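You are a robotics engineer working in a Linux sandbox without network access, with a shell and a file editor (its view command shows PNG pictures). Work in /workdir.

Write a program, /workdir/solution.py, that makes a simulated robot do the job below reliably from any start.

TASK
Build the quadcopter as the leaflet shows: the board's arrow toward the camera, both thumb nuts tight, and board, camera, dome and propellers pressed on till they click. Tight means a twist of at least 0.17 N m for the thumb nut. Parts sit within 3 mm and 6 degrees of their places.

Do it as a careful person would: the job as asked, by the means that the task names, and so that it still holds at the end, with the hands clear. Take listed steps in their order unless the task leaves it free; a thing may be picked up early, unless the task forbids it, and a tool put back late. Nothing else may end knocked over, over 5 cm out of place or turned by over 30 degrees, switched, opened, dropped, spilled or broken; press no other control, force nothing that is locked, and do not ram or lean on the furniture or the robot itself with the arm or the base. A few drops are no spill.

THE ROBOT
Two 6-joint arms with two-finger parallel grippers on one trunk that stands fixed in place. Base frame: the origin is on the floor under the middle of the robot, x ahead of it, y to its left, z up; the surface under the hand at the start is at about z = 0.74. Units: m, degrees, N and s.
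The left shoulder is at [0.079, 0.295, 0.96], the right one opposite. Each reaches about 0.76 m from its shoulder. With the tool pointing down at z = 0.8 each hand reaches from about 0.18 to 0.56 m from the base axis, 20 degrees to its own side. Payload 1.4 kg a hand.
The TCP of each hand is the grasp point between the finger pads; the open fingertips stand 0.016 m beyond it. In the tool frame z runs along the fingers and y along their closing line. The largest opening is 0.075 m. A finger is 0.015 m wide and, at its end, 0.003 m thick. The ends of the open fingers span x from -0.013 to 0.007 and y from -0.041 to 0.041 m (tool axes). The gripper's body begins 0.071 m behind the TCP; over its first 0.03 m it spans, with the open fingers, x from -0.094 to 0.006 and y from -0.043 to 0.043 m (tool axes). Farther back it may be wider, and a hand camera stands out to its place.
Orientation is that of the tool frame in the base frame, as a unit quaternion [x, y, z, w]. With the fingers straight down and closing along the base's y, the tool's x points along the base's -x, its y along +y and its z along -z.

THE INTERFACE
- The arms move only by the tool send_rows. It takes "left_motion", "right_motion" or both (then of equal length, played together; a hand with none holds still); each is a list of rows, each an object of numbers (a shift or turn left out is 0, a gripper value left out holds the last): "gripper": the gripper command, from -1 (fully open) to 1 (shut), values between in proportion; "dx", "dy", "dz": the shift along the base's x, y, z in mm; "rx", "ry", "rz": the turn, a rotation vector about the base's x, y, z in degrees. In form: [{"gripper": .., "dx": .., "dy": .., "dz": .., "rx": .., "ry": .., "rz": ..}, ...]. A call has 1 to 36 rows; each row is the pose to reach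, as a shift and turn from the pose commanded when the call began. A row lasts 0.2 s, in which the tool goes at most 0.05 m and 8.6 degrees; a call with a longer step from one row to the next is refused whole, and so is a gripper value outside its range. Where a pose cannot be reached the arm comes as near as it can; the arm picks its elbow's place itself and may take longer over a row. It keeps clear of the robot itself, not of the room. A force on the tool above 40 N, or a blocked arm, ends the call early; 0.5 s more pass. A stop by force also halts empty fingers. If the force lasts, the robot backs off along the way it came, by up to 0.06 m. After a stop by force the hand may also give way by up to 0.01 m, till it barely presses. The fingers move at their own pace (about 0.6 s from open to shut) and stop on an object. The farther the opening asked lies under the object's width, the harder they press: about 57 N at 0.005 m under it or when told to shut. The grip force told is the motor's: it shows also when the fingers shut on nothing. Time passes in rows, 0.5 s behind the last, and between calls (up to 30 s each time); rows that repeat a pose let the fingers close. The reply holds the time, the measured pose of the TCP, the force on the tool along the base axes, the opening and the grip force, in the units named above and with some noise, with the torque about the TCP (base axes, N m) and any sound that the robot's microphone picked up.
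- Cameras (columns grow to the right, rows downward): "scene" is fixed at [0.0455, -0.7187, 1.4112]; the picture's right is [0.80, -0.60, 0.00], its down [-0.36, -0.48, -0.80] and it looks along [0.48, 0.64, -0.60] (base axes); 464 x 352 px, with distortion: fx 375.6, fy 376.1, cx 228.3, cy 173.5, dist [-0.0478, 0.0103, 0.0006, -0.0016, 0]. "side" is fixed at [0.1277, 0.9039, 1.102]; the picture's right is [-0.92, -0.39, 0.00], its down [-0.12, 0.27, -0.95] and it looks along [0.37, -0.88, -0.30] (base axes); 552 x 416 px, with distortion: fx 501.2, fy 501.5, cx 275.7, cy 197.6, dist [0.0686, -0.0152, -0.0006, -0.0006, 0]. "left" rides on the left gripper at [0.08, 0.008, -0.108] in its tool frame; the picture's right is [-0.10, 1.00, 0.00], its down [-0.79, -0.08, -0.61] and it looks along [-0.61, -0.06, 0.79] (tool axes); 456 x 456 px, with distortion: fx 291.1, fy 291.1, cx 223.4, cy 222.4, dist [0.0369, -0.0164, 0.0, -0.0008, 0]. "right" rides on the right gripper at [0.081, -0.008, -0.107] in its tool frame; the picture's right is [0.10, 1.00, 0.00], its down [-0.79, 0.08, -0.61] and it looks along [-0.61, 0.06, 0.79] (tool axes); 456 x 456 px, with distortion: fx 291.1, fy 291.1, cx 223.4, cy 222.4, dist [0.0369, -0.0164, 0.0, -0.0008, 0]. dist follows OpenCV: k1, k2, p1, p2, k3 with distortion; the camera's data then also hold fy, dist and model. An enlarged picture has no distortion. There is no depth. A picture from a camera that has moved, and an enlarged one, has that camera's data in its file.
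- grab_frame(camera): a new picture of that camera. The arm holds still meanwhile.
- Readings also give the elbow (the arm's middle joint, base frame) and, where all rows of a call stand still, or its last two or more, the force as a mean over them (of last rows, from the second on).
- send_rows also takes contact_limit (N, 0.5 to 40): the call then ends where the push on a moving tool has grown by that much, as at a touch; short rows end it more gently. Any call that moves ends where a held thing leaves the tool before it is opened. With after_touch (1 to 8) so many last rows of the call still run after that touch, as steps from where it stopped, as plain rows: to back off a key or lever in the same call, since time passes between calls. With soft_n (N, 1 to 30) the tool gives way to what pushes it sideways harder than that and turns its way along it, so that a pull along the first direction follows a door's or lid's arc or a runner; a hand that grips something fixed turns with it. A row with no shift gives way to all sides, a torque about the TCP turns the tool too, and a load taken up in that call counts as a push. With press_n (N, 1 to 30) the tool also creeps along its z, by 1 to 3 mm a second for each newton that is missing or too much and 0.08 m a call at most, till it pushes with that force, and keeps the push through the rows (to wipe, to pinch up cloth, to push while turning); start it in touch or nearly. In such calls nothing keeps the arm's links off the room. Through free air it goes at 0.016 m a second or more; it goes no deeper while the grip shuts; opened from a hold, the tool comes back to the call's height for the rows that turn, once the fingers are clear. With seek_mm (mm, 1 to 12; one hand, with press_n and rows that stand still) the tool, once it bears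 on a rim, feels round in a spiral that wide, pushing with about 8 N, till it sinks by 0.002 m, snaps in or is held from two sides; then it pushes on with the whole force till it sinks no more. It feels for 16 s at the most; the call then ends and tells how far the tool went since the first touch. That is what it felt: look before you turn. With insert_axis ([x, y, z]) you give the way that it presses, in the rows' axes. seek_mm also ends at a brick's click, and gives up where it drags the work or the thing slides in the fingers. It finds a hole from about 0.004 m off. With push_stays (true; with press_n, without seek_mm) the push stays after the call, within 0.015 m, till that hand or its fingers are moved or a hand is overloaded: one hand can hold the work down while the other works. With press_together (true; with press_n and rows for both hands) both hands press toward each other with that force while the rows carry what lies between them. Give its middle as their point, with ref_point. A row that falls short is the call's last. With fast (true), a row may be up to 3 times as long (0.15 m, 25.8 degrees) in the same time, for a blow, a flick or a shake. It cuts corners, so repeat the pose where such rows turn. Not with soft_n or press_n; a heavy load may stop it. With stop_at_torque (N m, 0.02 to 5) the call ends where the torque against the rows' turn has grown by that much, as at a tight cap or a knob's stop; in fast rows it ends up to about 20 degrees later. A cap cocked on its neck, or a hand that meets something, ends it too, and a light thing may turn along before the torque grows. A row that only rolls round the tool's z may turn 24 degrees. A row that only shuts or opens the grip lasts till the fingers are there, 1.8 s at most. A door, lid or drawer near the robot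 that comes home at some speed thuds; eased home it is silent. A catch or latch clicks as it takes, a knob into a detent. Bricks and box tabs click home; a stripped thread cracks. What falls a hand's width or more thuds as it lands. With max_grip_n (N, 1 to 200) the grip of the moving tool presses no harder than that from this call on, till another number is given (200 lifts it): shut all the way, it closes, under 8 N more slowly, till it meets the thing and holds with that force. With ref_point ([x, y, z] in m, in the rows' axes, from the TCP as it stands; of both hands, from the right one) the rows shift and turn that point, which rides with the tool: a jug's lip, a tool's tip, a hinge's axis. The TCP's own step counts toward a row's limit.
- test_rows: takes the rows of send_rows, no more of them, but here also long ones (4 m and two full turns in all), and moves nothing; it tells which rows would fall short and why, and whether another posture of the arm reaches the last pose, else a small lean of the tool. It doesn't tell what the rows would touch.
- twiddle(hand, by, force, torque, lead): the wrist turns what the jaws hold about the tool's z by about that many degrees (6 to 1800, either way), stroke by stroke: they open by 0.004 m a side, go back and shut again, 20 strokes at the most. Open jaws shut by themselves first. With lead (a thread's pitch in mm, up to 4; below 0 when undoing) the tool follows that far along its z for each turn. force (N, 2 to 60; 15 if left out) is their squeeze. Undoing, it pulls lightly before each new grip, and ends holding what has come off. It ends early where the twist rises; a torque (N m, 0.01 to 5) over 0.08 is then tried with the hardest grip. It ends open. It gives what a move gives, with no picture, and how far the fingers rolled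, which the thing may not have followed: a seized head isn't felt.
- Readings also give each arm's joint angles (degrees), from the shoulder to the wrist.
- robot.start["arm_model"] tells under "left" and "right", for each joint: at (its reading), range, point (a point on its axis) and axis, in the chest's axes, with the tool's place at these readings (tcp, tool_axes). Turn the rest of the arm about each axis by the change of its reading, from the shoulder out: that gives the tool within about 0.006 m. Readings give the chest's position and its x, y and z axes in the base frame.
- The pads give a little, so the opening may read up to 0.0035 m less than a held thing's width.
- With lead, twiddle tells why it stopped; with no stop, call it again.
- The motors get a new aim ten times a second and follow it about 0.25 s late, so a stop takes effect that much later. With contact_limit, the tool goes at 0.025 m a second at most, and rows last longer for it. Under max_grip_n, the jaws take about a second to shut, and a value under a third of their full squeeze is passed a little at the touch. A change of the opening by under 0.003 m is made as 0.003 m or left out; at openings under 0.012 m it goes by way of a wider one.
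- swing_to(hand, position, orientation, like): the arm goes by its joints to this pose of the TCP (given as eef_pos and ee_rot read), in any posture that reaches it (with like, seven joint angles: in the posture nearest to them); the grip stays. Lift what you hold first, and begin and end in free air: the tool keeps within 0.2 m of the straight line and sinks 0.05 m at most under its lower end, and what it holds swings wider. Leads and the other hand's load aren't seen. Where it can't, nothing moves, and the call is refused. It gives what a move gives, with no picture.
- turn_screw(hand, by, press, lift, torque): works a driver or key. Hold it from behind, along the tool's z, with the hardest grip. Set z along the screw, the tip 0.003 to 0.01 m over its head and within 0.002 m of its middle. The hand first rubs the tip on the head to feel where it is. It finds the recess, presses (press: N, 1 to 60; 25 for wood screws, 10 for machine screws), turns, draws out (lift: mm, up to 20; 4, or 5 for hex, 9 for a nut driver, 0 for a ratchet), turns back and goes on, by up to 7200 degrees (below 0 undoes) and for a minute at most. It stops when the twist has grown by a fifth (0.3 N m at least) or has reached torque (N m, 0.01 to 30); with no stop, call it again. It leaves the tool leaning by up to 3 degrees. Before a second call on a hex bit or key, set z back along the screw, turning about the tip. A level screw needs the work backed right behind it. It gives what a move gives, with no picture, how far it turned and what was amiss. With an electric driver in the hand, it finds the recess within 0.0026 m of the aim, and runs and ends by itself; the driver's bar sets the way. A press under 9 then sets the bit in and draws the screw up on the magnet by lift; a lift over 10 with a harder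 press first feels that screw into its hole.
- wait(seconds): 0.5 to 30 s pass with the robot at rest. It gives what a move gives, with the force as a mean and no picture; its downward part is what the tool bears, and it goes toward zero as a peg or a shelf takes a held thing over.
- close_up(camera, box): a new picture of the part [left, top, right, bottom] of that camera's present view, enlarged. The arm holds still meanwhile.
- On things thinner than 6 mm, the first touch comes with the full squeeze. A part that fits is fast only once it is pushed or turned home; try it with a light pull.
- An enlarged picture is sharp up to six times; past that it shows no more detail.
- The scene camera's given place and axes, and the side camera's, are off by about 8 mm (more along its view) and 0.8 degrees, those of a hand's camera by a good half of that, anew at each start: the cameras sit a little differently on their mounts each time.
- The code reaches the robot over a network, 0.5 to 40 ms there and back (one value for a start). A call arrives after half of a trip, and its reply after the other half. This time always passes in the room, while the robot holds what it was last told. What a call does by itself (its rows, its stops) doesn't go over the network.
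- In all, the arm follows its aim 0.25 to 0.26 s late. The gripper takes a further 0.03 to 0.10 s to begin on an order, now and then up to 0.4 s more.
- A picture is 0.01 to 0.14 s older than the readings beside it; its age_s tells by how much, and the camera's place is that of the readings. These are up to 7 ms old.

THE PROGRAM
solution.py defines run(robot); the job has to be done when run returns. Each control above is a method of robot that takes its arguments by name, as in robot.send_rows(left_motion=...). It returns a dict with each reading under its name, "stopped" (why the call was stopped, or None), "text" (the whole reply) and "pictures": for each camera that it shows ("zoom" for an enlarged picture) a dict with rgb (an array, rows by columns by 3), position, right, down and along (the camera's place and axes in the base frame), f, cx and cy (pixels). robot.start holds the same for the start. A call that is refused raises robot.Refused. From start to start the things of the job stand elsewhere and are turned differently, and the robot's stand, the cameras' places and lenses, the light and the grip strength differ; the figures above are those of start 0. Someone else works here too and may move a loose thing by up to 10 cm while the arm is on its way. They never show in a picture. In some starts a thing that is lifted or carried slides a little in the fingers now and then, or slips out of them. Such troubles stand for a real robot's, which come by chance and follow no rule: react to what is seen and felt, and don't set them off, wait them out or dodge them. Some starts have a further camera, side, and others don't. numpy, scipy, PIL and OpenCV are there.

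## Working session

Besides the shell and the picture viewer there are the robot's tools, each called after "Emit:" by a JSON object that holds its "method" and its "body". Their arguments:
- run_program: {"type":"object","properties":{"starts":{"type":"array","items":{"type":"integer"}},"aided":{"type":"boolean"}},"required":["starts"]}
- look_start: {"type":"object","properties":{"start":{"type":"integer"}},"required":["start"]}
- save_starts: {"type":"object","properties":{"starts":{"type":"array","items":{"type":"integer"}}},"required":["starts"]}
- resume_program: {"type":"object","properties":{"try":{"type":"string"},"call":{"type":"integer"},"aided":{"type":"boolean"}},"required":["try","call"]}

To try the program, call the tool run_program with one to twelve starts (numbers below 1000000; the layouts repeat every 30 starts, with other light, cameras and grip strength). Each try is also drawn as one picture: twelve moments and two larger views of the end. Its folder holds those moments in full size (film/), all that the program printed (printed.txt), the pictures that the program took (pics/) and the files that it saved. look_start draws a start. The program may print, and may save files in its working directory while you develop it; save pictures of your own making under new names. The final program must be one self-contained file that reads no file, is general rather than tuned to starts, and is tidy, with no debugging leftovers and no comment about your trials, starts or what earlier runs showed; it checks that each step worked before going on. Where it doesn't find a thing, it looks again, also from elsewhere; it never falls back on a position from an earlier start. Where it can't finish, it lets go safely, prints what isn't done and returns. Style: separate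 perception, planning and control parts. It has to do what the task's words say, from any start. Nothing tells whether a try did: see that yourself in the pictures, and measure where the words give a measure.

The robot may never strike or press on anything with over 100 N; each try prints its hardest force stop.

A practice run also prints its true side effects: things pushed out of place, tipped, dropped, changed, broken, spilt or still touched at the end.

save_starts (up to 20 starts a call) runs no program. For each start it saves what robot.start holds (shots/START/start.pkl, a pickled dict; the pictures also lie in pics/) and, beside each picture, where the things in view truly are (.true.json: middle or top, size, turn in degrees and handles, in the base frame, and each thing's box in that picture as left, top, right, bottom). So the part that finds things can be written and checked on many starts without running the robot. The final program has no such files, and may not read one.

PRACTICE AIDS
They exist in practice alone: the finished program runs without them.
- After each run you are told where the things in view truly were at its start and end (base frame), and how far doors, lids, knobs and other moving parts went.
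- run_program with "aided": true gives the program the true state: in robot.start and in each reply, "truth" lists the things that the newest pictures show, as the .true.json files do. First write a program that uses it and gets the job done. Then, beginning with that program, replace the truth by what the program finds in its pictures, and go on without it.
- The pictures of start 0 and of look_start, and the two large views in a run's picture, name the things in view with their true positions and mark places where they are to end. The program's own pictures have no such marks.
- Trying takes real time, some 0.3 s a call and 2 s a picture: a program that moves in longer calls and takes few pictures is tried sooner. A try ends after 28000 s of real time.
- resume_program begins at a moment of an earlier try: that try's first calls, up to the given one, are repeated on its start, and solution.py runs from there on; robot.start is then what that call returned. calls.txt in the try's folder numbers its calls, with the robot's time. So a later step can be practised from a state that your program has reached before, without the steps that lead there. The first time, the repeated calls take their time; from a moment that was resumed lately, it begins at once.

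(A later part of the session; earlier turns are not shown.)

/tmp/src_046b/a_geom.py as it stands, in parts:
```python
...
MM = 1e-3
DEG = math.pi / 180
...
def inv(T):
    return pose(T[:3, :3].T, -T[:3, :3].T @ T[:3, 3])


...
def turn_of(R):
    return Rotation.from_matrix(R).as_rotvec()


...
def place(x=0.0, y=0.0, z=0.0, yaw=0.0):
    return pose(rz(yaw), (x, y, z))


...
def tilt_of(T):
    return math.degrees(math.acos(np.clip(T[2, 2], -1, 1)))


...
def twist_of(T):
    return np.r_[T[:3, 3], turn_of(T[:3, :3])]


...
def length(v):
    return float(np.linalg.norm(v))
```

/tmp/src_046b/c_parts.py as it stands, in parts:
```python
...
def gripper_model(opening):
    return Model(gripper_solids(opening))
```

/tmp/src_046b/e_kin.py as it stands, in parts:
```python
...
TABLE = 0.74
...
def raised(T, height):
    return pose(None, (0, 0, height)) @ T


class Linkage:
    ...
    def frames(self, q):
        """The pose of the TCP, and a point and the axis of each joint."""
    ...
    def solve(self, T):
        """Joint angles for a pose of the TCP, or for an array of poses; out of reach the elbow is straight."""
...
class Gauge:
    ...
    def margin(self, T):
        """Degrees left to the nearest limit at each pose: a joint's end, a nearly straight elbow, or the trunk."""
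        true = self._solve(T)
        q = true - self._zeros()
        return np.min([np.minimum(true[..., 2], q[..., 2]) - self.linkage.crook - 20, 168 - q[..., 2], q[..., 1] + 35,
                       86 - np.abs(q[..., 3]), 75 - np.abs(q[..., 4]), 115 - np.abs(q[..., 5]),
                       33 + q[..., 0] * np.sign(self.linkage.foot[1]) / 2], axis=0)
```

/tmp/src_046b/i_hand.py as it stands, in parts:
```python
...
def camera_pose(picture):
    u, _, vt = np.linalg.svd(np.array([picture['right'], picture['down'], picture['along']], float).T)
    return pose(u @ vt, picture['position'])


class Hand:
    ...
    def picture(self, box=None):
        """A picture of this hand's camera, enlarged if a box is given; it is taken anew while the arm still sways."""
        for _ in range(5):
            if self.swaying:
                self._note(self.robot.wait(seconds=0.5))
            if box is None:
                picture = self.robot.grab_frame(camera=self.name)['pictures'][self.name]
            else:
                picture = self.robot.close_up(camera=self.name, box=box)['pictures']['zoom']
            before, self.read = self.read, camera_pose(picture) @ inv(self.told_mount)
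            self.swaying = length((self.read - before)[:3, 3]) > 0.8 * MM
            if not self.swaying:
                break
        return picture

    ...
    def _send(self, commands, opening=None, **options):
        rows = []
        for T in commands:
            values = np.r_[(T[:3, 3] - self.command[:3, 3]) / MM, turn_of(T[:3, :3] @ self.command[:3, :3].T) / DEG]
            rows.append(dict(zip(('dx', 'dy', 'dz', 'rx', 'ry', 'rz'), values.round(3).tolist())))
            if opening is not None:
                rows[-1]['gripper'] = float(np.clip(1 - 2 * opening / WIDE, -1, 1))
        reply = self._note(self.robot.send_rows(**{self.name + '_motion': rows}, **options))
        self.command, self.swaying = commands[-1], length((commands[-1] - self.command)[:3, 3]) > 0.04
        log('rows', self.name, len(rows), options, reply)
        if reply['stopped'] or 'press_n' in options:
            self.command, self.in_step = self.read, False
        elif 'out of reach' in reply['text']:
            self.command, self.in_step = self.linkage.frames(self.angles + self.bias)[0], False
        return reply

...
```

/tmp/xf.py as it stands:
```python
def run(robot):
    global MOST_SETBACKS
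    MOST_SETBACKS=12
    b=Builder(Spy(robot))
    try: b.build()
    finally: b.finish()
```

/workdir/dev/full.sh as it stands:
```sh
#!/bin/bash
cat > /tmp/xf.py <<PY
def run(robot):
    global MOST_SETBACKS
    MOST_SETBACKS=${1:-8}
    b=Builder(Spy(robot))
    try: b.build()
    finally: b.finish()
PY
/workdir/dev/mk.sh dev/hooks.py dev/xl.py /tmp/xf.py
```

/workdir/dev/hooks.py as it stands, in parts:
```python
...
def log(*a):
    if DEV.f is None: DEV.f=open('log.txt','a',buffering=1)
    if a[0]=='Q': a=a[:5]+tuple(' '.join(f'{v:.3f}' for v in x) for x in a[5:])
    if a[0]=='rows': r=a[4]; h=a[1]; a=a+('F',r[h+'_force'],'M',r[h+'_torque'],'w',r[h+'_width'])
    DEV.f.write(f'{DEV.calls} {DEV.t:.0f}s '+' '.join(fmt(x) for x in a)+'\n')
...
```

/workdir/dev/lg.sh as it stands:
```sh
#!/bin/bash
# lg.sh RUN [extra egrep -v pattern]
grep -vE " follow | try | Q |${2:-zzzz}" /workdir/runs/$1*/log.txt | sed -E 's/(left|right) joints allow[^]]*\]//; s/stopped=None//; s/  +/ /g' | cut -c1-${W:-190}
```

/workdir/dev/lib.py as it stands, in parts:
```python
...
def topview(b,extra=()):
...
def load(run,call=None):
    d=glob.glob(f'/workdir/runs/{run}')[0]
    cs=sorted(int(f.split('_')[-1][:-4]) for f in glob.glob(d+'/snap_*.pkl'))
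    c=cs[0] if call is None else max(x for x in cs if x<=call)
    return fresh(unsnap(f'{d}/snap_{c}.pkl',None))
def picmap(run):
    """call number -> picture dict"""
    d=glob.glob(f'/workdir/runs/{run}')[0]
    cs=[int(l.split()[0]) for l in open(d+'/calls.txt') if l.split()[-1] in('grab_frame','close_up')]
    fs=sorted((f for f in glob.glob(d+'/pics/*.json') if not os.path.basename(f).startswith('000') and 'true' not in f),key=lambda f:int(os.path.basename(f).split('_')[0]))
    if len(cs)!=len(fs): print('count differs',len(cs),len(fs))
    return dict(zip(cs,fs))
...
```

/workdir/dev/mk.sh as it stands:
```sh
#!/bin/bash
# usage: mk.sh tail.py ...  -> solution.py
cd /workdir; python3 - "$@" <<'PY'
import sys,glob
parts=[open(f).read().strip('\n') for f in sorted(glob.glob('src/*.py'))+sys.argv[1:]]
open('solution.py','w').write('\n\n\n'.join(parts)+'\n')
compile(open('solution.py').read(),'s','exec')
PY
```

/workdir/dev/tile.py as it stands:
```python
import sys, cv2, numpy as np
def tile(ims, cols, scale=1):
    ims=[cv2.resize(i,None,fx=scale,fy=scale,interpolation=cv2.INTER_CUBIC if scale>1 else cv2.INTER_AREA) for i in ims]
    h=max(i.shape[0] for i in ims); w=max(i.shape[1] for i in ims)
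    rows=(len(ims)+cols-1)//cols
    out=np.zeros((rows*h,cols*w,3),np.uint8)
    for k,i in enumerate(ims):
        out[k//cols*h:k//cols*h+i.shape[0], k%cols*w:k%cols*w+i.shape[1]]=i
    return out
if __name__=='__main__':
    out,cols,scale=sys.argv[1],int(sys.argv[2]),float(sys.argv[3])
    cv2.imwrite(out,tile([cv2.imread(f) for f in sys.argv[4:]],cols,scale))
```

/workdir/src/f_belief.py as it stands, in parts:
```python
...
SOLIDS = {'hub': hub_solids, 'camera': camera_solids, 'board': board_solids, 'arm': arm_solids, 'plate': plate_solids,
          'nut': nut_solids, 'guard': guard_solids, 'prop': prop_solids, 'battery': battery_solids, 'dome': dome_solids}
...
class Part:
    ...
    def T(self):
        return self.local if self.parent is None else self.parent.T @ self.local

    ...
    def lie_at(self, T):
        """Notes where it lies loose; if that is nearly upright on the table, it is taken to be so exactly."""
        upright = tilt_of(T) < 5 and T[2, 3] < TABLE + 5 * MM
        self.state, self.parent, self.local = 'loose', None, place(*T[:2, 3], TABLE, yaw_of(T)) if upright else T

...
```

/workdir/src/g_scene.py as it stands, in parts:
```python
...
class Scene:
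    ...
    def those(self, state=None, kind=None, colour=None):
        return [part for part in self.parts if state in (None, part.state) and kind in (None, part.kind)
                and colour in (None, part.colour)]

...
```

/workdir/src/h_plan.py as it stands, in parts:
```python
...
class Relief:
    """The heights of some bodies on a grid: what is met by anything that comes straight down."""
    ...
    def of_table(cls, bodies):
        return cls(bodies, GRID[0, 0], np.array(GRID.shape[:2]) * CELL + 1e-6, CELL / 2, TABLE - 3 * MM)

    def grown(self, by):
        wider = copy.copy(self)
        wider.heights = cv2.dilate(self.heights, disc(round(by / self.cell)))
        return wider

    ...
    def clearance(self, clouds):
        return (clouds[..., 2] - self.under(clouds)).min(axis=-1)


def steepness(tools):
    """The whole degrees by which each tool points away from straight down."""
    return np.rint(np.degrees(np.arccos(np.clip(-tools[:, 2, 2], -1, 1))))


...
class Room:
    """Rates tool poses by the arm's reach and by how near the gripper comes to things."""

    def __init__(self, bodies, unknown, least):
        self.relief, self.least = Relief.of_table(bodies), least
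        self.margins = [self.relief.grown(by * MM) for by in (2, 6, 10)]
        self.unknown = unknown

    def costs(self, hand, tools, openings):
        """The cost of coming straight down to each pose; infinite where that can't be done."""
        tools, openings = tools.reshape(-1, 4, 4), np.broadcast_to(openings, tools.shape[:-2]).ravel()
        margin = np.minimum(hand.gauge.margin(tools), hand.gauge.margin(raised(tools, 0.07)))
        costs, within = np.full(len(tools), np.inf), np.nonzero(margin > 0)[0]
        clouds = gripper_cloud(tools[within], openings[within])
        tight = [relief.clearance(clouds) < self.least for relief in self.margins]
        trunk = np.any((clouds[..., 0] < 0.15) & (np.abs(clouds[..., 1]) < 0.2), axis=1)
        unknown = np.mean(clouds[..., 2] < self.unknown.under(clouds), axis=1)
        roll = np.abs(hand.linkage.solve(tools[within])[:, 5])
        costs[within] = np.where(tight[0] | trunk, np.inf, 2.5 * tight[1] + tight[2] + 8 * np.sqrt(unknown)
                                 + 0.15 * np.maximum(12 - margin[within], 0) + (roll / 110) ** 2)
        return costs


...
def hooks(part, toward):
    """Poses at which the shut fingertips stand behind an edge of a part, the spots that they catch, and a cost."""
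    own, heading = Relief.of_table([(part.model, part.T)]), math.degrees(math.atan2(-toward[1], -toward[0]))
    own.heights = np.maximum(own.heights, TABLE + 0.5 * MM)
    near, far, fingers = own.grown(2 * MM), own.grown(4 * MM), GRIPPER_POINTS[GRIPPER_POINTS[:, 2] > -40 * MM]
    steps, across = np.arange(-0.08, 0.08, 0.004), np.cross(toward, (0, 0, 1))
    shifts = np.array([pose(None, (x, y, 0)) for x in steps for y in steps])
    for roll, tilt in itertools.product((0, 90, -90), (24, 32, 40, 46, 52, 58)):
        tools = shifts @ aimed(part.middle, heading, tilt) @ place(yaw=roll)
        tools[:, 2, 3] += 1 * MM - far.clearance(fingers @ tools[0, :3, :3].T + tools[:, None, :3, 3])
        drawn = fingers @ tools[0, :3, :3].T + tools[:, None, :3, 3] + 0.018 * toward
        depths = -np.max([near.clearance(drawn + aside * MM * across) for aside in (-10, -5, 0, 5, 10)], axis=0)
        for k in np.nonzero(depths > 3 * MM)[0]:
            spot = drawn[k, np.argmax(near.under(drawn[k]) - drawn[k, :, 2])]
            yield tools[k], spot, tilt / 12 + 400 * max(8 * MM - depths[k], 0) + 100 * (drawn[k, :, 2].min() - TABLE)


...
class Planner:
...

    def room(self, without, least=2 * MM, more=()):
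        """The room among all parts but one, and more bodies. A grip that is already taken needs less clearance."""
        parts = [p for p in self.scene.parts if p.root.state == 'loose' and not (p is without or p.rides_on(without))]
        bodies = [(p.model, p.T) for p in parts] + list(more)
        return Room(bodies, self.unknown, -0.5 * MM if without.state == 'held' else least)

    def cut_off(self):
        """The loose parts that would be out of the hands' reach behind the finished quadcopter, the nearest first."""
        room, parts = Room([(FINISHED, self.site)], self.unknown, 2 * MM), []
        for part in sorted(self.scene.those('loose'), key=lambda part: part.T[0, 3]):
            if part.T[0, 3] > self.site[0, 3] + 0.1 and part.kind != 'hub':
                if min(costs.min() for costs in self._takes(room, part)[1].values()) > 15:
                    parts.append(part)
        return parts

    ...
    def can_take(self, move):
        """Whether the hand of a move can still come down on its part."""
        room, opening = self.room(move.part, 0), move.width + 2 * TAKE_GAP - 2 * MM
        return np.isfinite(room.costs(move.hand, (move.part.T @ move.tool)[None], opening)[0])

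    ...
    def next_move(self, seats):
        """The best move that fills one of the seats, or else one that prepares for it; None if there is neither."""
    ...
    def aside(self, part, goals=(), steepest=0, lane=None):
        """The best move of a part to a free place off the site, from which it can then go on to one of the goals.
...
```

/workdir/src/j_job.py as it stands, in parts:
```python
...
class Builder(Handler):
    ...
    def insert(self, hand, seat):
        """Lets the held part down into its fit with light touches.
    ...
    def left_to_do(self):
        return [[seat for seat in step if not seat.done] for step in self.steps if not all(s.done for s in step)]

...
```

```bash
cd /workdir; awk '{printf "%s:%s ", $1, substr($NF,1,5)}' runs/047_start203/calls.txt | tail -c 2400; echo; ls runs/047_start203/o05[2-9]* runs/047_start203/o06[01]* | xargs -n1 basename | tr '\n' ' '; W=260 dev/lg.sh 047_start203 "zzzz" | awk '$1>=645 && $1<=698' | grep -vE " Q | follow " | head -40
```

```text
64:grab_ 465:close 466:send_ 467:close 468:send_ 469:close 470:send_ 471:send_ 472:close 473:send_ 474:close 475:send_ 476:send_ 477:close 478:send_ 479:send_ 480:close 481:send_ 482:send_ 483:grab_ 484:close 485:send_ 486:send_ 487:wait 488:grab_ 489:close 490:send_ 491:close 492:send_ 493:send_ 494:send_ 495:wait 496:close 497:send_ 498:wait 499:grab_ 500:close 501:close 502:send_ 503:wait 504:grab_ 505:close 506:send_ 507:close 508:send_ 509:send_ 510:close 511:send_ 512:send_ 513:wait 514:grab_ 515:close 516:send_ 517:send_ 518:send_ 519:wait 520:grab_ 521:close 522:send_ 523:grab_ 524:wait 525:grab_ 526:wait 527:grab_ 528:wait 529:grab_ 530:wait 531:grab_ 532:send_ 533:grab_ 534:wait 535:grab_ 536:close 537:send_ 538:wait 539:grab_ 540:wait 541:grab_ 542:wait 543:grab_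 544:wait 545:grab_ 546:wait 547:grab_ 548:wait 549:close 550:wait 551:close 552:wait 553:close 554:wait 555:close 556:wait 557:close 558:send_ 559:close 560:wait 561:close 562:wait 563:close 564:wait 565:close 566:wait 567:close 568:send_ 569:send_ 570:send_ 571:send_ 572:send_ 573:wait 574:close 575:wait 576:close 577:wait 578:close 579:wait 580:close 581:wait 582:close 583:send_ 584:wait 585:grab_ 586:close 587:send_ 588:wait 589:close 590:wait 591:close 592:wait 593:close 594:wait 595:close 596:wait 597:close 598:send_ 599:send_ 600:send_ 601:send_ 602:wait 603:grab_ 604:wait 605:grab_ 606:wait 607:grab_ 608:wait 609:grab_ 610:wait 611:grab_ 612:send_ 613:send_ 614:wait 615:grab_ 616:close 617:send_ 618:close 619:send_ 620:send_ 621:send_ 622:send_ 623:wait 624:close 625:send_ 626:wait 627:grab_ 628:close 629:close 630:grab_ 631:close 632:send_ 633:wait 634:grab_ 635:close 636:send_ 637:close 638:send_ 639:send_ 640:close 641:send_ 642:send_ 643:wait 644:grab_ 645:close 646:send_ 647:send_ 648:send_ 649:wait 650:grab_ 651:wait 652:grab_ 653:wait 654:grab_ 655:wait 656:grab_ 657:wait 658:grab_ 659:wait 660:close 661:wait 662:close 663:wait 664:close 665:wait 666:close 667:wait 668:close 669:send_ 670:close 671:wait 672:close 673:wait 674:close 675:wait 676:close 677:wait 678:close 679:send_ 680:send_ 681:send_ 682:send_ 683:send_ 684:wait 685:close 686:wait 687:close 688:wait 689:close 690:wait 691:close 692:wait 693:close 694:send_ 695:wait 696:grab_ 697:close 698:send_ 699:wait 700:grab_ 701:close 702:send_ 703:wait 704:close 705:send_ 706:send_ 707:send_ 708:wait 709:grab_ 710:send_ 
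o0520_look.jpg o0521_askew.jpg o0531_look.jpg o0535_look.jpg o0536_askew.jpg o0547_look.jpg o0557_inspect.jpg o0567_inspect.jpg o0582_held.jpg o0585_look.jpg o0586_held.jpg o0597_held.jpg o0611_look.jpg o0615_look.jpg o0616_inspect.jpg o0618_inspect.jpg 645 639s misfit white arm 0.82 437.00 [-0.03 0.04 0.06 0.03 -0.06 0.05]
645 639s SNAP 645
645 639s MOVE red arm left 4.95 tilt 0.00 [55.08 16.19] [ 32.06 -10.89] -134.07 seat
646 640s rows right 2 {} stops so far=1, the hardest at 40 N F [3.9, 2.6, -2.0] M [0.01, -0.1, 0.02] w 0.03
647 644s rows right 16 {} stops so far=1, the hardest at 40 N F [3.6, -0.5, 1.7] M [-0.02, -0.06, -0.01] w 0.08
648 647s rows left 13 {} stops so far=1, the hardest at 40 N F [11.5, -1.6, 0.9] M [0.0, 0.06, -0.05] w 0.04
669 658s rows left 1 {} stops so far=1, the hardest at 40 N F [0.7, 0.2, 1.9] M [-0.02, 0.07, -0.01] w 0.04
679 664s rows left 3 {} stops so far=1, the hardest at 40 N F [-1.4, 0.5, 0.0] M [-0.01, 0.04, -0.04] w 0.04
679 664s take error [ 0.01 -2.16 -1.86 0.35 0.18 -0.01]
680 664s rows left 1 {} stops so far=1, the hardest at 40 N F [2.4, -0.7, 0.2] M [-0.01, 0.05, -0.01] w 0.04
680 664s take error [ 0.74 -1.55 -2.19 0.2 0.15 -0.01]
681 665s rows left 1 {} stops so far=1, the hardest at 40 N F [1.7, 0.3, 0.6] M [-0.03, 0.02, -0.04] w 0.04
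681 665s take error [ 0.27 -0.64 -0.33 0.13 0.05 -0.08]
682 666s rows left 1 {} stops so far=1, the hardest at 40 N F [1.5, 0.2, 1.7] M [0.08, 0.14, -0.03] w 0.03
682 666s gripped red arm 25.80 27.90
683 667s rows left 3 {} stops so far=1, the hardest at 40 N F [0.9, 0.6, -4.4] M [-0.04, -0.04, -0.06] w 0.03
693 672s held red arm 0.79 494.60 [-0.18 0.47 -0.13 0.5 0.07 0.95] free 0.79 [-0.24 0.52 -0.21 0.5 0.09 0.97]
694 676s rows left 15 {} stops so far=1, the hardest at 40 N F [7.1, -8.5, -0.4] M [-0.11, -0.06, 0.04] w 0.03
697 677s held red arm 0.77 484.60 [-0.18 0.41 -0.05 0.47 0.08 0.99] free 0.77 [-0.19 0.44 -0.08 0.47 0.09 1. ]
697 677s SETBACK there is no room for the red arm
697 677s MOVE red arm left 1.27 tilt 0.62 [ 32.81 -11.54] [35. 24.] 180.00 aside
698 680s rows left 10 {} stops so far=1, the hardest at 40 N F [5.6, -3.0, -0.4] M [0.0, 0.0, 0.05] w 0.03
```

```bash
cd /workdir; export OMP_NUM_THREADS=1; ls runs/047_start203/pics | head -5; ls runs/047_start203/pics | wc -l; python3 - <<'E'
exec(open('/workdir/dev/lib.py').read())
fs=sorted(glob.glob('runs/047_start203/pics/*.json'),key=lambda f:int(os.path.basename(f).split('_')[0]))
fs=[f for f in fs if 'true' not in f]
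cs=[int(l.split()[0]) for l in open('runs/047_start203/calls.txt') if l.split()[-1] in('grab_frame','close_up') and int(l.split()[0])>484]
fs=fs[-len(cs):]
b=load('047_start203',645); h=b.hands[0]
np.set_printoptions(precision=3)
for c,f in zip(cs,fs):
    if 645<c<700:
        p=json.load(open(f)); T=camera_pose(p)@inv(h.told_mount); print(c,os.path.basename(f),T[:3,3]*1000,p['position'],p['along'],p.get('age_s'))
print(h.told_mount); print(h.reply['text'][:1500])
E
```

```text
530_zoom.json
530_zoom.png
534_right.json
534_right.png
535_zoom.json
194
650 700_left.json [564.537 162.258 846.077] [0.5656, 0.0883, 0.9568] [-0.0135, 0.5688, -0.8224] 0.03
652 702_left.json [564.525 162.258 846.077] [0.5656, 0.0883, 0.9568] [-0.0136, 0.5688, -0.8224] 0.054
654 704_left.json [564.418 162.265 845.981] [0.5655, 0.0883, 0.9567] [-0.0136, 0.5688, -0.8223] 0.035
656 706_left.json [564.418 162.265 845.981] [0.5655, 0.0883, 0.9567] [-0.0136, 0.5688, -0.8223] 0.026
658 708_left.json [564.406 162.264 845.981] [0.5655, 0.0883, 0.9567] [-0.0137, 0.5688, -0.8223] 0.04
660 710_zoom.json [564.399 162.264 845.981] [0.5655, 0.0883, 0.9567] [-0.0138, 0.5688, -0.8223] 0.039
662 713_zoom.json [564.394 162.263 845.981] [0.5655, 0.0883, 0.9567] [-0.0138, 0.5688, -0.8223] 0.053
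664 715_zoom.json [564.394 162.263 845.981] [0.5655, 0.0883, 0.9567] [-0.0138, 0.5688, -0.8223] 0.044
666 717_zoom.json [564.382 162.163 845.981] [0.5655, 0.0882, 0.9567] [-0.0139, 0.5688, -0.8223] 0.025
668 719_zoom.json [564.381 162.167 845.984] [0.5655, 0.0882, 0.9567] [-0.0139, 0.5688, -0.8223] 0.049
670 721_zoom.json [564.534 162.56  822.113] [0.5657, 0.0884, 0.9327] [-0.0142, 0.5702, -0.8213] 0.046
672 723_zoom.json [564.446 162.365 822.317] [0.5656, 0.0882, 0.9329] [-0.0141, 0.5703, -0.8213] 0.037
674 725_zoom.json [564.434 162.365 822.216] [0.5656, 0.0882, 0.9328] [-0.0142, 0.5703, -0.8213] 0.051
676 727_zoom.json [564.42  162.364 822.216] [0.5656, 0.0882, 0.9328] [-0.0143, 0.5703, -0.8213] 0.042
678 729_zoom.json [564.407 162.368 822.119] [0.5656, 0.0882, 0.9327] [-0.0144, 0.5703, -0.8213] 0.056
685 736_zoom.json [566.731 161.218 865.798] [0.5688, 0.0871, 0.9764] [-0.021, 0.57, -0.8214] 0.054
687 738_zoom.json [566.75  161.218 865.898] [0.5688, 0.0871, 0.9765] [-0.0208, 0.57, -0.8214] 0.035
689 740_zoom.json [566.768 161.112 865.993] [0.5688, 0.087, 0.9766] [-0.0207, 0.57, -0.8215] 0.026
691 742_zoom.json [566.786 161.109 865.991] [0.5688, 0.087, 0.9766] [-0.0206, 0.5699, -0.8215] 0.04
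693 744_zoom.json [566.906 161.105 866.088] [0.5689, 0.087, 0.9767] [-0.0204, 0.5699, -0.8215] 0.031
696 747_left.json [ 336.866 -123.402  866.553] [0.2564, -0.1003, 0.9701] [0.6178, -0.1712, -0.7675] 0.024
697 748_zoom.json [ 336.862 -123.402  866.55 ] [0.2564, -0.1003, 0.9701] [0.6178, -0.1712, -0.7675] 0.035
[[-0.096 -0.787 -0.609  0.079]
 [ 0.995 -0.075 -0.06   0.008]
 [ 0.001 -0.612  0.791 -0.107]
 [ 0.     0.     0.     1.   ]]
t: 616.2
left_eef_pos: [0.2806, 0.4282, 0.9704]
left_ee_rot: [-0.102, 0.994, 0.0, 0.037]
left_force: [1.2, -0.8, -1.5]
left_torque: [0.01, -0.03, 0.05]
left_width: 0.0748
left_grasp_force: 0.1
left_joint angles: [-28.4, 1.9, 0.0, 104.3, 69.9, 88.4, -16.6]
left_elbow: [0.0849, 0.3141, 1.224]
right_eef_pos: [0.2774, -0.4069, 0.9715]
right_ee_rot: [0.114, 0.992, 0.026, -0.037]
right_force: [0.1, 0.4, 0.2]
right_torque: [0.0, 0.0, 0.03]
right_width: 0.0748
right_grasp_force: 0.1
right_joint angles: [-25.0, 7.5, 0.0, 99.6, 78.0, 88.5, -12.0]
right_elbow: [0.1088, -0.323, 1.2221]
left joints allow a turn about the tool's z of: [100.0, -140.0]
chest position: [-0.0001, -0.0001, 0.9599]
chest axes: [[1.0, 0.0, 0.0], [0.0, 1.0, 0.0], [0.0, 0.0, 1.0]]
stops so far: 1, the hardest at 40 N
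```

```bash
cd /workdir; export OMP_NUM_THREADS=1; cat > /tmp/q1.py <<'E'
exec(open('/workdir/dev/lib.py').read())
for run in sys.argv[1:]:
    pm=picmap(run); b=load(run); D={'left':[],'right':[]}
    for l in open(f'/workdir/runs/{run}/log.txt'):
        w=l.split()
        if w[2]=='Q':
            c=int(w[0]); h=b.hands[0 if w[3]=='left' else 1]; q=np.array(w[13:19],float)
            nxt=[k for k in (c+1,c+2) if k in pm]
            if nxt:
                p=json.load(open(pm[nxt[0]])); T=camera_pose(p)@inv(h.told_mount); R=h.linkage.frames(q)[0]
                d=twist_of(inv(R)@T)/U
                if length(d[:3])<20: D[h.name].append(np.r_[d,(T-R)[:3,3]/MM,nxt[0]-c])
    for k,v in D.items():
        v=np.array(v); print(run,k,len(v),'median',np.median(v,0),'mad',np.median(np.abs(v-np.median(v,0)),0),'p90',np.percentile(np.linalg.norm(v[:,:3],axis=1),[50,75,90,97]))
E
python3 /tmp/q1.py 045_start203 045_start153 045_start158 045_start180 046_start164; sed -n 1,125p src/e_kin.py
```

```text
045_start203 left 130 median [ 0.03  0.16 -0.17  0.01 -0.02  0.07  0.17  0.21  0.15  1.  ] mad [0.41 0.3  0.21 0.05 0.06 0.05 0.22 0.36 0.2  0.  ] p90 [0.7  1.12 1.58 2.55]
045_start203 right 134 median [ 0.04  0.02  0.13 -0.11  0.11 -0.03 -0.1   0.14 -0.06  1.  ] mad [0.39 0.25 0.26 0.05 0.06 0.05 0.29 0.31 0.3  0.  ] p90 [0.66 0.99 1.85 3.23]
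045_start153 left 224 median [ 0.13  0.53 -0.05 -0.01 -0.09  0.06  0.45 -0.02 -0.03  1.  ] mad [0.44 0.59 0.26 0.05 0.05 0.05 0.57 0.47 0.3  0.  ] p90 [1.1  1.61 5.04 8.75]
045_start153 right 133 median [ 0.05 -0.21  0.05  0.05 -0.02 -0.    0.25  0.19 -0.06  1.  ] mad [0.35 0.4  0.25 0.04 0.04 0.05 0.4  0.33 0.26 0.  ] p90 [0.78 1.09 1.9  5.76]
045_start158 left 274 median [ 0.54 -0.34  0.21  0.07 -0.09  0.   -0.44  0.13 -0.28  1.  ] mad [0.44 0.36 0.23 0.05 0.06 0.05 0.41 0.41 0.27 0.  ] p90 [1.03 1.62 2.45 6.86]
045_start158 right 54 median [-0.14 -0.39 -0.03  0.09 -0.06 -0.05 -0.44  0.14  0.11  1.  ] mad [0.56 0.31 0.32 0.06 0.09 0.05 0.34 0.63 0.28 0.  ] p90 [1.06 1.63 2.98 4.88]
045_start180 left 146 median [-0.34  0.25  0.2   0.04  0.03 -0.04  0.09 -0.02 -0.23  1.  ] mad [0.44 0.5  0.24 0.05 0.05 0.05 0.45 0.61 0.26 0.  ] p90 [1.11 1.68 2.4  4.43]
045_start180 right 132 median [ 0.52  0.12 -0.01 -0.06  0.05  0.   -0.23 -0.24  0.04  1.  ] mad [0.43 0.41 0.26 0.05 0.06 0.04 0.36 0.44 0.22 0.  ] p90 [0.95 1.45 2.17 4.03]
046_start164 left 121 median [-0.19 -0.7   0.02  0.09 -0.06 -0.02 -0.39 -0.21 -0.01  2.  ] mad [0.4  0.82 0.23 0.09 0.06 0.06 0.61 0.49 0.22 0.  ] p90 [1.26 1.73 2.25 2.54]
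046_start164 right 135 median [-0.14  0.69 -0.1  -0.11 -0.09  0.02 -0.48  0.22  0.12  2.  ] mad [0.31 0.49 0.24 0.06 0.08 0.05 0.51 0.42 0.27 0.  ] p90 [0.91 1.4  1.84 2.18]
# ======================================================================================
# Perception: where the arms truly are
# ======================================================================================

HANDS = ('left', 'right')
TABLE = 0.74
DOWN = np.diag([-1.0, 1.0, -1.0])


def aimed(position, heading, tilt=0.0):
    """A tool pose with the camera behind the fingers as seen along heading, and the fingers tilted that way."""
    return pose(rz(heading) @ ry(-tilt) @ DOWN, position)


def raised(T, height):
    return pose(None, (0, 0, height)) @ T


class Linkage:
    """One arm as yaw, shoulder, elbow, wrist pitch, wrist lean and roll, all in degrees."""

    def __init__(self, model, chest):
        points, tcp = np.array(model['point']) + chest, np.array(model['tcp']) + chest
        axes, at = np.array(model['tool_axes']), model['at']
        self.foot = np.r_[points[0, :2], points[1, 2]]
        self.inset = length(points[1, :2] - points[0, :2])
        self.upper, self.fore = length(points[3] - points[1]), length(points[4] - points[3])
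        self.crook = at[1] + at[3] - math.degrees(math.acos((points[4, 2] - points[3, 2]) / self.fore))
        self.neck = length(np.cross(points[5] - points[4], model['axis'][5]))
        wrist = points[5] + np.dot(points[4] - points[5], model['axis'][5]) * np.array(model['axis'][5])
        self.wrist = axes @ (wrist - tcp) * (1, 0, 1)

    def frames(self, q):
        """The pose of the TCP, and a point and the axis of each joint."""
        R = rz(q[0])
        p = self.foot + R[:, 0] * self.inset
        joints = [(self.foot, R[:, 2])]
        for angle, link in ((q[1], self.upper), (q[1] + q[2] - self.crook, self.fore), (q[1] + q[2] + q[3], self.neck)):
            joints.append((p, R[:, 1]))
            p = p + (R @ ry(angle))[:, 2] * link
        R = R @ ry(q[1] + q[2] + q[3])
        joints.append((p, R[:, 0]))
        R = R @ rx(q[4])
        joints.append((p, R[:, 2]))
        R = R @ rz(q[5])
        return pose(R, p - R @ self.wrist), np.array(joints)

    def solve(self, T):
        """Joint angles for a pose of the TCP, or for an array of poses; out of reach the elbow is straight."""
        R = T[..., :3, :3]
        wrist = T[..., :3, 3] + R @ self.wrist - self.foot
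        yaw = np.arctan2(wrist[..., 1], wrist[..., 0])
        c, s = np.cos(yaw)[..., None], np.sin(yaw)[..., None]
        ahead, across = c * R[..., 0, :] + s * R[..., 1, :], c * R[..., 1, :] - s * R[..., 0, :]
        pitch = np.arctan2(ahead[..., 2], R[..., 2, 2]) % (2 * math.pi)
        out = np.hypot(wrist[..., 0], wrist[..., 1]) - self.inset - self.neck * np.sin(pitch)
        up = wrist[..., 2] - self.neck * np.cos(pitch)
        cosine = np.clip((out ** 2 + up ** 2 - self.upper ** 2 - self.fore ** 2) / (2 * self.upper * self.fore), -1, 1)
        bend = np.arccos(cosine)
        shoulder = np.arctan2(out, up) - np.arctan2(self.fore * np.sin(bend), self.upper + self.fore * cosine)
        elbow = bend + self.crook * DEG
        lean, roll = -np.arcsin(np.clip(across[..., 2], -1, 1)), np.arctan2(across[..., 0], across[..., 1])
        return np.degrees(np.stack([yaw, shoulder, elbow, pitch - shoulder - elbow, lean, roll], axis=-1))

    def loads(self, q):
        """Gravity's torque on each joint (N m)."""
        T, joints = self.frames(q)
        masses = [(joints[2, 0], 1.0, 1), (joints[3, 0], 0.8, 2), (joints[4, 0], 0.4, 3),
                  (apply(T, (-0.03, 0, -0.1)), 0.9, 5)]
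        torques = np.zeros(6)
        for centre, mass, last in masses:
            levers, axes = centre - joints[:last + 1, 0], joints[:last + 1, 1]
            torques[:last + 1] += 9.81 * mass * (levers[:, 0] * axes[:, 1] - levers[:, 1] * axes[:, 0])
        return torques


class Gauge:
    """Maps between an arm's readings and its true pose, given an estimate of its errors.

    The errors are: its foot's pose, the zeros of five joints, the sag of four, the tool's pose, and the passing play.
    """

    FOOT, ZEROS, SAG, TOOL, PLAY = slice(0, 6), slice(6, 11), slice(11, 15), slice(15, 21), slice(21, 27)
    USUAL = np.r_[np.zeros(11), np.array([0.03, 0.05, 0.37, 1.05]) * DEG, np.zeros(12)]
    DOUBT = np.r_[np.array([12, 12, 7]) * MM, np.array([1, 1, 1, 1, 1, 3, 3, 3, 0.05, 0.07, 0.15, 0.3]) * DEG,
                  np.full(3, 1.5 * MM), np.full(3, 0.5 * DEG), np.full(3, 0.5 * MM), np.full(3, 0.1 * DEG)]

    def __init__(self, linkage):
        self.linkage, self.error = linkage, self.USUAL.copy()

    def _ends(self):
        foot = pose(None, self.linkage.foot)
        return foot @ twist(self.error[self.FOOT]) @ inv(foot), twist(self.error[self.TOOL] + self.error[self.PLAY])

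    def _sag(self, loads):
        return np.r_[0, self.error[self.SAG] * loads[1:5], 0] / DEG

    def _zeros(self):
        return np.r_[0, self.error[self.ZEROS]] / DEG

    def truly(self, q):
        """The true pose at the read joint angles, and its twist (tool frame) for each error."""
        loads, (foot, tool) = self.linkage.loads(q), self._ends()
        T, joints = self.linkage.frames(q + self._zeros() + self._sag(loads))
        turns = np.c_[np.cross(joints[:, 1], T[:3, 3] - joints[:, 0]) @ T[:3, :3], joints[:, 1] @ T[:3, :3]].T
        slopes = np.hstack([adjoint(inv(T) @ pose(None, self.linkage.foot)), turns[:, 1:], turns[:, 1:5] * loads[1:5],
                            np.eye(6), np.eye(6)])
        return foot @ T @ tool, slopes

    def _solve(self, T):
        foot, tool = self._ends()
        return self.linkage.solve(inv(foot) @ T @ inv(tool))

    def joints(self, T):
        """The joint angles to be read when the tool truly is at T."""
        q = self._solve(T) - self._zeros()
        return q - self._sag(self.linkage.loads(q))

    def margin(self, T):
        """Degrees left to the nearest limit at each pose: a joint's end, a nearly straight elbow, or the trunk."""
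        true = self._solve(T)
        q = true - self._zeros()
        return np.min([np.minimum(true[..., 2], q[..., 2]) - self.linkage.crook - 20, 168 - q[..., 2], q[..., 1] + 35,
                       86 - np.abs(q[..., 3]), 75 - np.abs(q[..., 4]), 115 - np.abs(q[..., 5]),
                       33 + q[..., 0] * np.sign(self.linkage.foot[1]) / 2], axis=0)
```

```bash
cd /workdir; export OMP_NUM_THREADS=1; cat > /tmp/q2.py <<'E'
exec(open('/workdir/dev/lib.py').read())
A=[]
for run in sys.argv[1:]:
    pm=picmap(run); b=load(run); last={}
    for l in open(f'/workdir/runs/{run}/log.txt'):
        w=l.split()
        if w[2]=='Q':
            c=int(w[0]); h=b.hands[0 if w[3]=='left' else 1]; q=np.array(w[13:19],float); R=h.linkage.frames(q)[0]
            mv=length((R-last.get(h,R))[:3,3]); last[h]=R
            if c+1 in pm:
                p=json.load(open(pm[c+1])); T=camera_pose(p)@inv(h.told_mount)
                A.append((mv/MM,length((T-R)[:3,3])/MM,length(turn_of(T[:3,:3]@R[:3,:3].T))/DEG))
A=np.array(A)
for lo,hi in ((0,10),(10,25),(25,40),(40,60),(60,100),(100,200),(200,900)):
    v=A[(A[:,0]>=lo)&(A[:,0]<hi)&(A[:,1]<30)]; print(lo,hi,len(v),np.percentile(v[:,1],[50,90,97,99.5]),np.percentile(v[:,2],[50,90,97,99.5]))
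E
python3 /tmp/q2.py 045_start{203,153,158,180,159,161,162,163,167,172,187}
```

```text
0 10 675 [0.87 1.72 2.11 2.53] [0.14 0.26 0.31 0.38]
10 25 419 [0.77 1.58 2.09 2.91] [0.13 0.23 0.27 0.36]
25 40 212 [0.84 1.83 2.31 3.13] [0.13 0.23 0.29 0.37]
40 60 241 [0.78 1.8  2.16 3.02] [0.13 0.23 0.28 0.45]
60 100 657 [0.84 1.69 2.27 3.58] [0.14 0.24 0.3  0.62]
100 200 335 [0.81 1.7  2.27 3.11] [0.15 0.3  0.38 0.51]
200 900 574 [0.85 1.8  2.43 5.31] [0.16 0.29 0.41 0.81]
```

```bash
cd /workdir; export OMP_NUM_THREADS=1; python3 - <<'E'
import sys; sys.path.insert(0,'/workdir/dev'); from ed import *
sub('i_hand.py',"> 0.8 * MM","> 3 * MM")
sub('i_hand.py',"[:3, 3]) > 0.04\n","[:3, 3]) > 0.1\n")
sub('i_hand.py',"for _ in range(5):\n            if self.swaying","for _ in range(3):\n            if self.swaying")
E
python3 - <<'E'
exec(open('/workdir/dev/lib.py').read())
b=load('047_start203',645); P=b.planner
m=P.next_move(b.left_to_do()[0]); print(m.part,m.hand.name,m.cost,m.hand.gauge.margin(m.goal@m.tool),m.hand.gauge.margin(raised(m.goal@m.tool,.07)),m.hand.linkage.solve(m.goal@m.tool))
b2=load('047_start203',709); h=b2.hands[0]; print(h.gauge.margin(m.goal@m.tool),h.gauge.margin(raised(m.goal@m.tool,.07)))
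cv2.imwrite('/tmp/t.png',topview(b,[(m.part.model,m.goal),(gripper_model(.036),m.goal@m.tool)]))
E
d=runs/047_start203; python3 dev/tile.py v/a.png 4 0.9 $d/o0520_look.jpg $d/o0521_askew.jpg $d/o0536_askew.jpg $d/o0567_inspect.jpg $d/o0582_held.jpg $d/o0597_held.jpg $d/o0611_look.jpg $d/o0696_look.jpg
```

```text
red arm left 4.945132877901949 6.768251964733459 3.1508361530323157 [-53.17  66.18  47.57  66.25  -0.   -54.1 ]
6.721902461807289 1.9812589343343348
```

View /workdir/v/a.png

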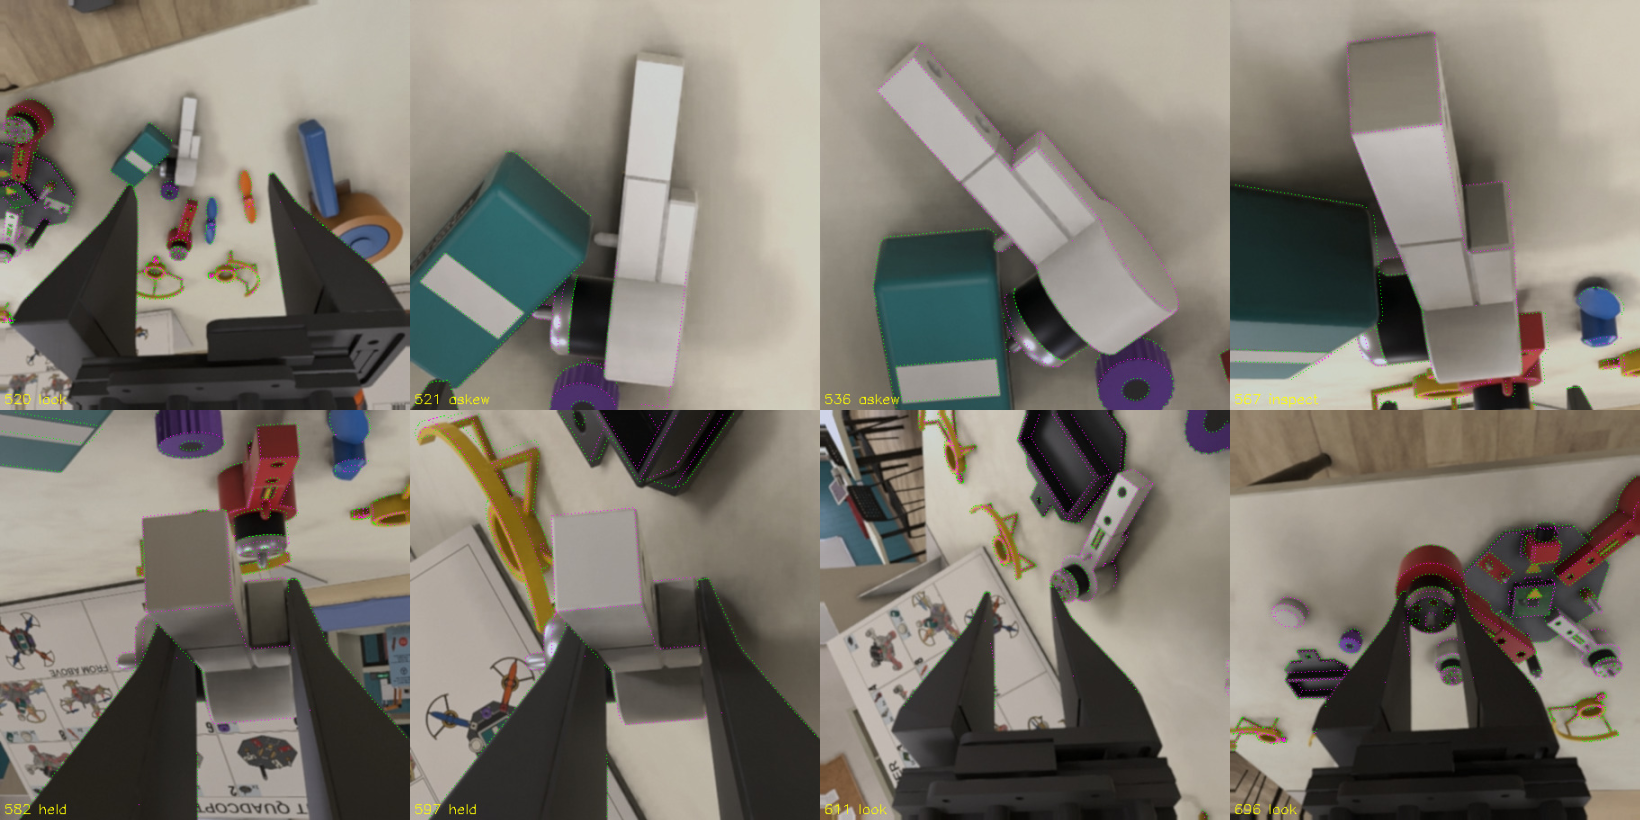

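```bash
cd /workdir; export OMP_NUM_THREADS=1 OPENBLAS_NUM_THREADS=1; python3 - <<'E'
import sys; sys.path.insert(0,'/workdir/dev'); from ed import *
sub('h_plan.py','''    """Rates tool poses by the arm's reach and by how near the gripper comes to things."""

    def __init__(self, bodies, unknown, least):
        self.relief, self.least = Relief.of_table(bodies), least
        self.margins = [self.relief.grown(by * MM) for by in (2, 6, 10)]
        self.unknown = unknown
''','''    """Rates tool poses by the arm's reach and by how near the gripper comes to things.

    A move that is under way is judged more leniently than one that is being chosen.
    """

    def __init__(self, bodies, unknown, under_way=False):
        self.relief, self.unknown = Relief.of_table(bodies), unknown
        self.margins = [self.relief.grown(by * MM) for by in (2, 6, 10)]
        self.least_gap, self.least_margin = (-0.5 * MM, -2.5) if under_way else (2 * MM, 0)
''')
sub('h_plan.py',"np.nonzero(margin > 0)[0]\n        clouds","np.nonzero(margin > self.least_margin)[0]\n        clouds")
sub('h_plan.py',"< self.least for relief","< self.least_gap for relief")
sub('h_plan.py','''    def room(self, without, least=2 * MM, more=()):
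        """The room among all parts but one, and more bodies. A grip that is already taken needs less clearance."""''','''    def room(self, without, under_way=False, more=()):
        """The room among all parts but one, and more bodies."""''')
sub('h_plan.py',"-0.5 * MM if without.state == 'held' else least)","under_way or without.state == 'held')")
sub('h_plan.py',"self.unknown, 2 * MM), []","self.unknown), []")
sub('h_plan.py',"self.room(move.part, 0)","self.room(move.part, under_way=True)")
E
cat > /tmp/fz.py <<'E'
exec(open('/workdir/dev/lib.py').read())
exec(open('/workdir/dev/simplan.py').read().split("def simulate")[0].split('\n',1)[1])
rng=np.random.default_rng(int(sys.argv[1]))
for run,call in (('046_start164',500),('046_start169',600),('045_start159',250))[int(sys.argv[1])%2::2]:
  for kind in SOLIDS:
    b0=load(run,call); ps=b0.scene.those('loose',kind)
    if not ps: continue
    for li in range(1,len(ps[0].lies)):
        b=load(run,call); P=b.planner; p=b.scene.those('loose',kind)[0]; out=[]; t0=time.time()
        p.local=place(*p.T[:2,3],TABLE,rng.uniform(0,360))@p.lies[li]
        for n in range(3):
            m=P.aside(p)
            if m is None: out.append('NONE'); break
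            out.append(f'c{m.cost:.0f}/t{steepness((p.T@m.tool)[None])[0]:.0f}>tilt{tilt_of(m.goal):.0f}'); p.lie_at(m.goal)
            if not p.askew: break
        print(run,kind,li,len(p.lies),p.T[:2,3].round(2),out,f'{time.time()-t0:.0f}s',flush=True)
E
python3 /tmp/fz.py 0 > /tmp/a.txt 2>&1 & python3 /tmp/fz.py 1 > /tmp/b.txt 2>&1; wait; cat /tmp/a.txt /tmp/b.txt
```

```text
046_start164 hub 1 2 [ 0.35 -0.  ] ['NONE'] 0s
046_start164 camera 1 6 [0.45 0.32] ['c16/t40>tilt90', 'c9/t50>tilt0'] 3s
046_start164 camera 2 6 [0.45 0.32] ['c12/t50>tilt0'] 1s
046_start164 camera 3 6 [0.45 0.32] ['c20/t50>tilt90', 'c9/t50>tilt0'] 2s
046_start164 camera 4 6 [0.35 0.2 ] ['c18/t40>tilt0'] 1s
046_start164 camera 5 6 [ 0.27 -0.24] ['c20/t50>tilt90', 'c10/t50>tilt0'] 2s
046_start164 board 1 6 [0.33 0.24] ['c17/t10>tilt0'] 1s
046_start164 board 2 6 [0.43 0.38] ['c16/t0>tilt0'] 1s
046_start164 board 3 6 [0.33 0.28] ['c13/t30>tilt0'] 1s
046_start164 board 4 6 [0.33 0.2 ] ['c13/t40>tilt0'] 1s
046_start164 board 5 6 [0.5 0.1] ['NONE'] 0s
046_start164 arm 1 4 [ 0.35 -0.28] ['c10/t40>tilt0'] 0s
046_start164 arm 2 4 [0.47 0.28] ['c13/t10>tilt0'] 0s
046_start164 arm 3 4 [0.43 0.38] ['c24/t0>tilt90', 'c8/t30>tilt0'] 1s
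046_start164 plate 1 2 [ 0.43 -0.15] ['NONE'] 0s
046_start164 nut 1 3 [0.45 0.32] ['c17/t30>tilt90', 'c9/t50>tilt0'] 2s
046_start164 nut 2 3 [ 0.37 -0.22] ['c25/t40>tilt90', 'c9/t50>tilt0'] 2s
046_start164 guard 1 2 [0.53 0.2 ] ['NONE'] 0s
046_start164 prop 1 3 [0.45 0.32] ['c17/t10>tilt0'] 1s
046_start164 prop 2 3 [0.31 0.32] ['c32/t30>tilt90', 'c12/t50>tilt0'] 2s
046_start164 battery 1 3 [ 0.33 -0.3 ] ['c17/t0>tilt0'] 0s
046_start164 battery 2 3 [ 0.33 -0.3 ] ['c32/t40>tilt90', 'c16/t0>tilt0'] 1s
046_start164 dome 1 3 [0.33 0.24] ['c18/t20>tilt0'] 1s
046_start164 dome 2 3 [0.45 0.32] ['c25/t30>tilt90', 'c9/t30>tilt0'] 2s
045_start159 hub 1 2 [ 0.35 -0.02] ['NONE'] 0s
045_start159 arm 1 4 [0.43 0.34] ['c10/t20>tilt0'] 1s
045_start159 arm 2 4 [0.47 0.36] ['c10/t30>tilt0'] 1s
045_start159 arm 3 4 [0.49 0.34] ['c23/t10>tilt90', 'c8/t40>tilt0'] 2s
045_start159 plate 1 2 [ 0.55 -0.18] ['NONE'] 0s
045_start159 nut 1 3 [0.33 0.2 ] ['c8/t50>tilt0'] 1s
045_start159 nut 2 3 [0.33 0.2 ] ['c19/t50>tilt90', 'c8/t50>tilt0'] 2s
045_start159 guard 1 2 [0.59 0.26] ['NONE'] 0s
045_start159 prop 1 3 [0.45 0.38] ['c14/t20>tilt0'] 1s
045_start159 prop 2 3 [0.45 0.34] ['c32/t30>tilt90', 'c13/t50>tilt0'] 2s
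045_start159 battery 1 3 [0.43 0.38] ['c16/t0>tilt0'] 1s
045_start159 battery 2 3 [0.43 0.38] ['c30/t10>tilt90', 'c15/t0>tilt0'] 2s
045_start159 dome 1 3 [0.43 0.42] ['c20/t50>tilt0'] 1s
045_start159 dome 2 3 [0.45 0.34] ['c19/t50>tilt90', 'c8/t50>tilt0'] 2s
046_start169 hub 1 2 [ 0.37 -0.02] ['NONE'] 0s
046_start169 camera 1 6 [ 0.37 -0.22] ['c9/t50>tilt0'] 1s
046_start169 camera 2 6 [ 0.37 -0.22] ['c11/t50>tilt0'] 1s
046_start169 camera 3 6 [ 0.37 -0.18] ['c14/t20>tilt0'] 1s
046_start169 camera 4 6 [ 0.39 -0.2 ] ['c17/t10>tilt0'] 1s
046_start169 camera 5 6 [0.51 0.28] ['c21/t10>tilt90', 'c11/t50>tilt0'] 2s
046_start169 board 1 6 [ 0.35 -0.32] ['c12/t50>tilt0'] 1s
046_start169 board 2 6 [ 0.35 -0.32] ['c12/t50>tilt0'] 1s
046_start169 board 3 6 [ 0.35 -0.32] ['c13/t50>tilt0'] 1s
046_start169 board 4 6 [ 0.35 -0.32] ['c13/t50>tilt0'] 1s
046_start169 board 5 6 [ 0.37 -0.34] ['NONE'] 0s
046_start169 arm 1 4 [0.34 0.21] ['NONE'] 0s
046_start169 arm 2 4 [0.37 0.14] ['c13/t30>tilt0'] 1s
046_start169 arm 3 4 [0.37 0.2 ] ['c31/t10>tilt90', 'c9/t30>tilt0'] 1s
046_start169 plate 1 2 [ 0.5  -0.18] ['NONE'] 0s
046_start169 nut 1 3 [0.51 0.28] ['c12/t20>tilt0'] 1s
046_start169 nut 2 3 [ 0.43 -0.24] ['c27/t50>tilt90', 'c11/t50>tilt0'] 2s
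046_start169 guard 1 2 [0.61 0.09] ['NONE'] 0s
046_start169 prop 1 3 [0.53 0.3 ] ['c19/t30>tilt0'] 1s
046_start169 prop 2 3 [0.49 0.28] ['c32/t30>tilt90', 'c16/t40>tilt0'] 2s
046_start169 battery 1 3 [0.39 0.26] ['c15/t0>tilt0'] 0s
046_start169 battery 2 3 [0.39 0.26] ['c30/t10>tilt90', 'c15/t0>tilt0'] 1s
046_start169 dome 1 3 [ 0.53 -0.32] ['c19/t40>tilt0'] 1s
046_start169 dome 2 3 [ 0.53 -0.32] ['c21/t40>tilt90', 'c11/t50>tilt0'] 2s
```

```bash
cd /workdir; cp -r src /tmp/src_048; dev/full.sh 12; rm -rf runs/044_*/pics; df -h /workdir | tail -1
```

```text
/dev/vda        252G   28G   54G  35% /
```

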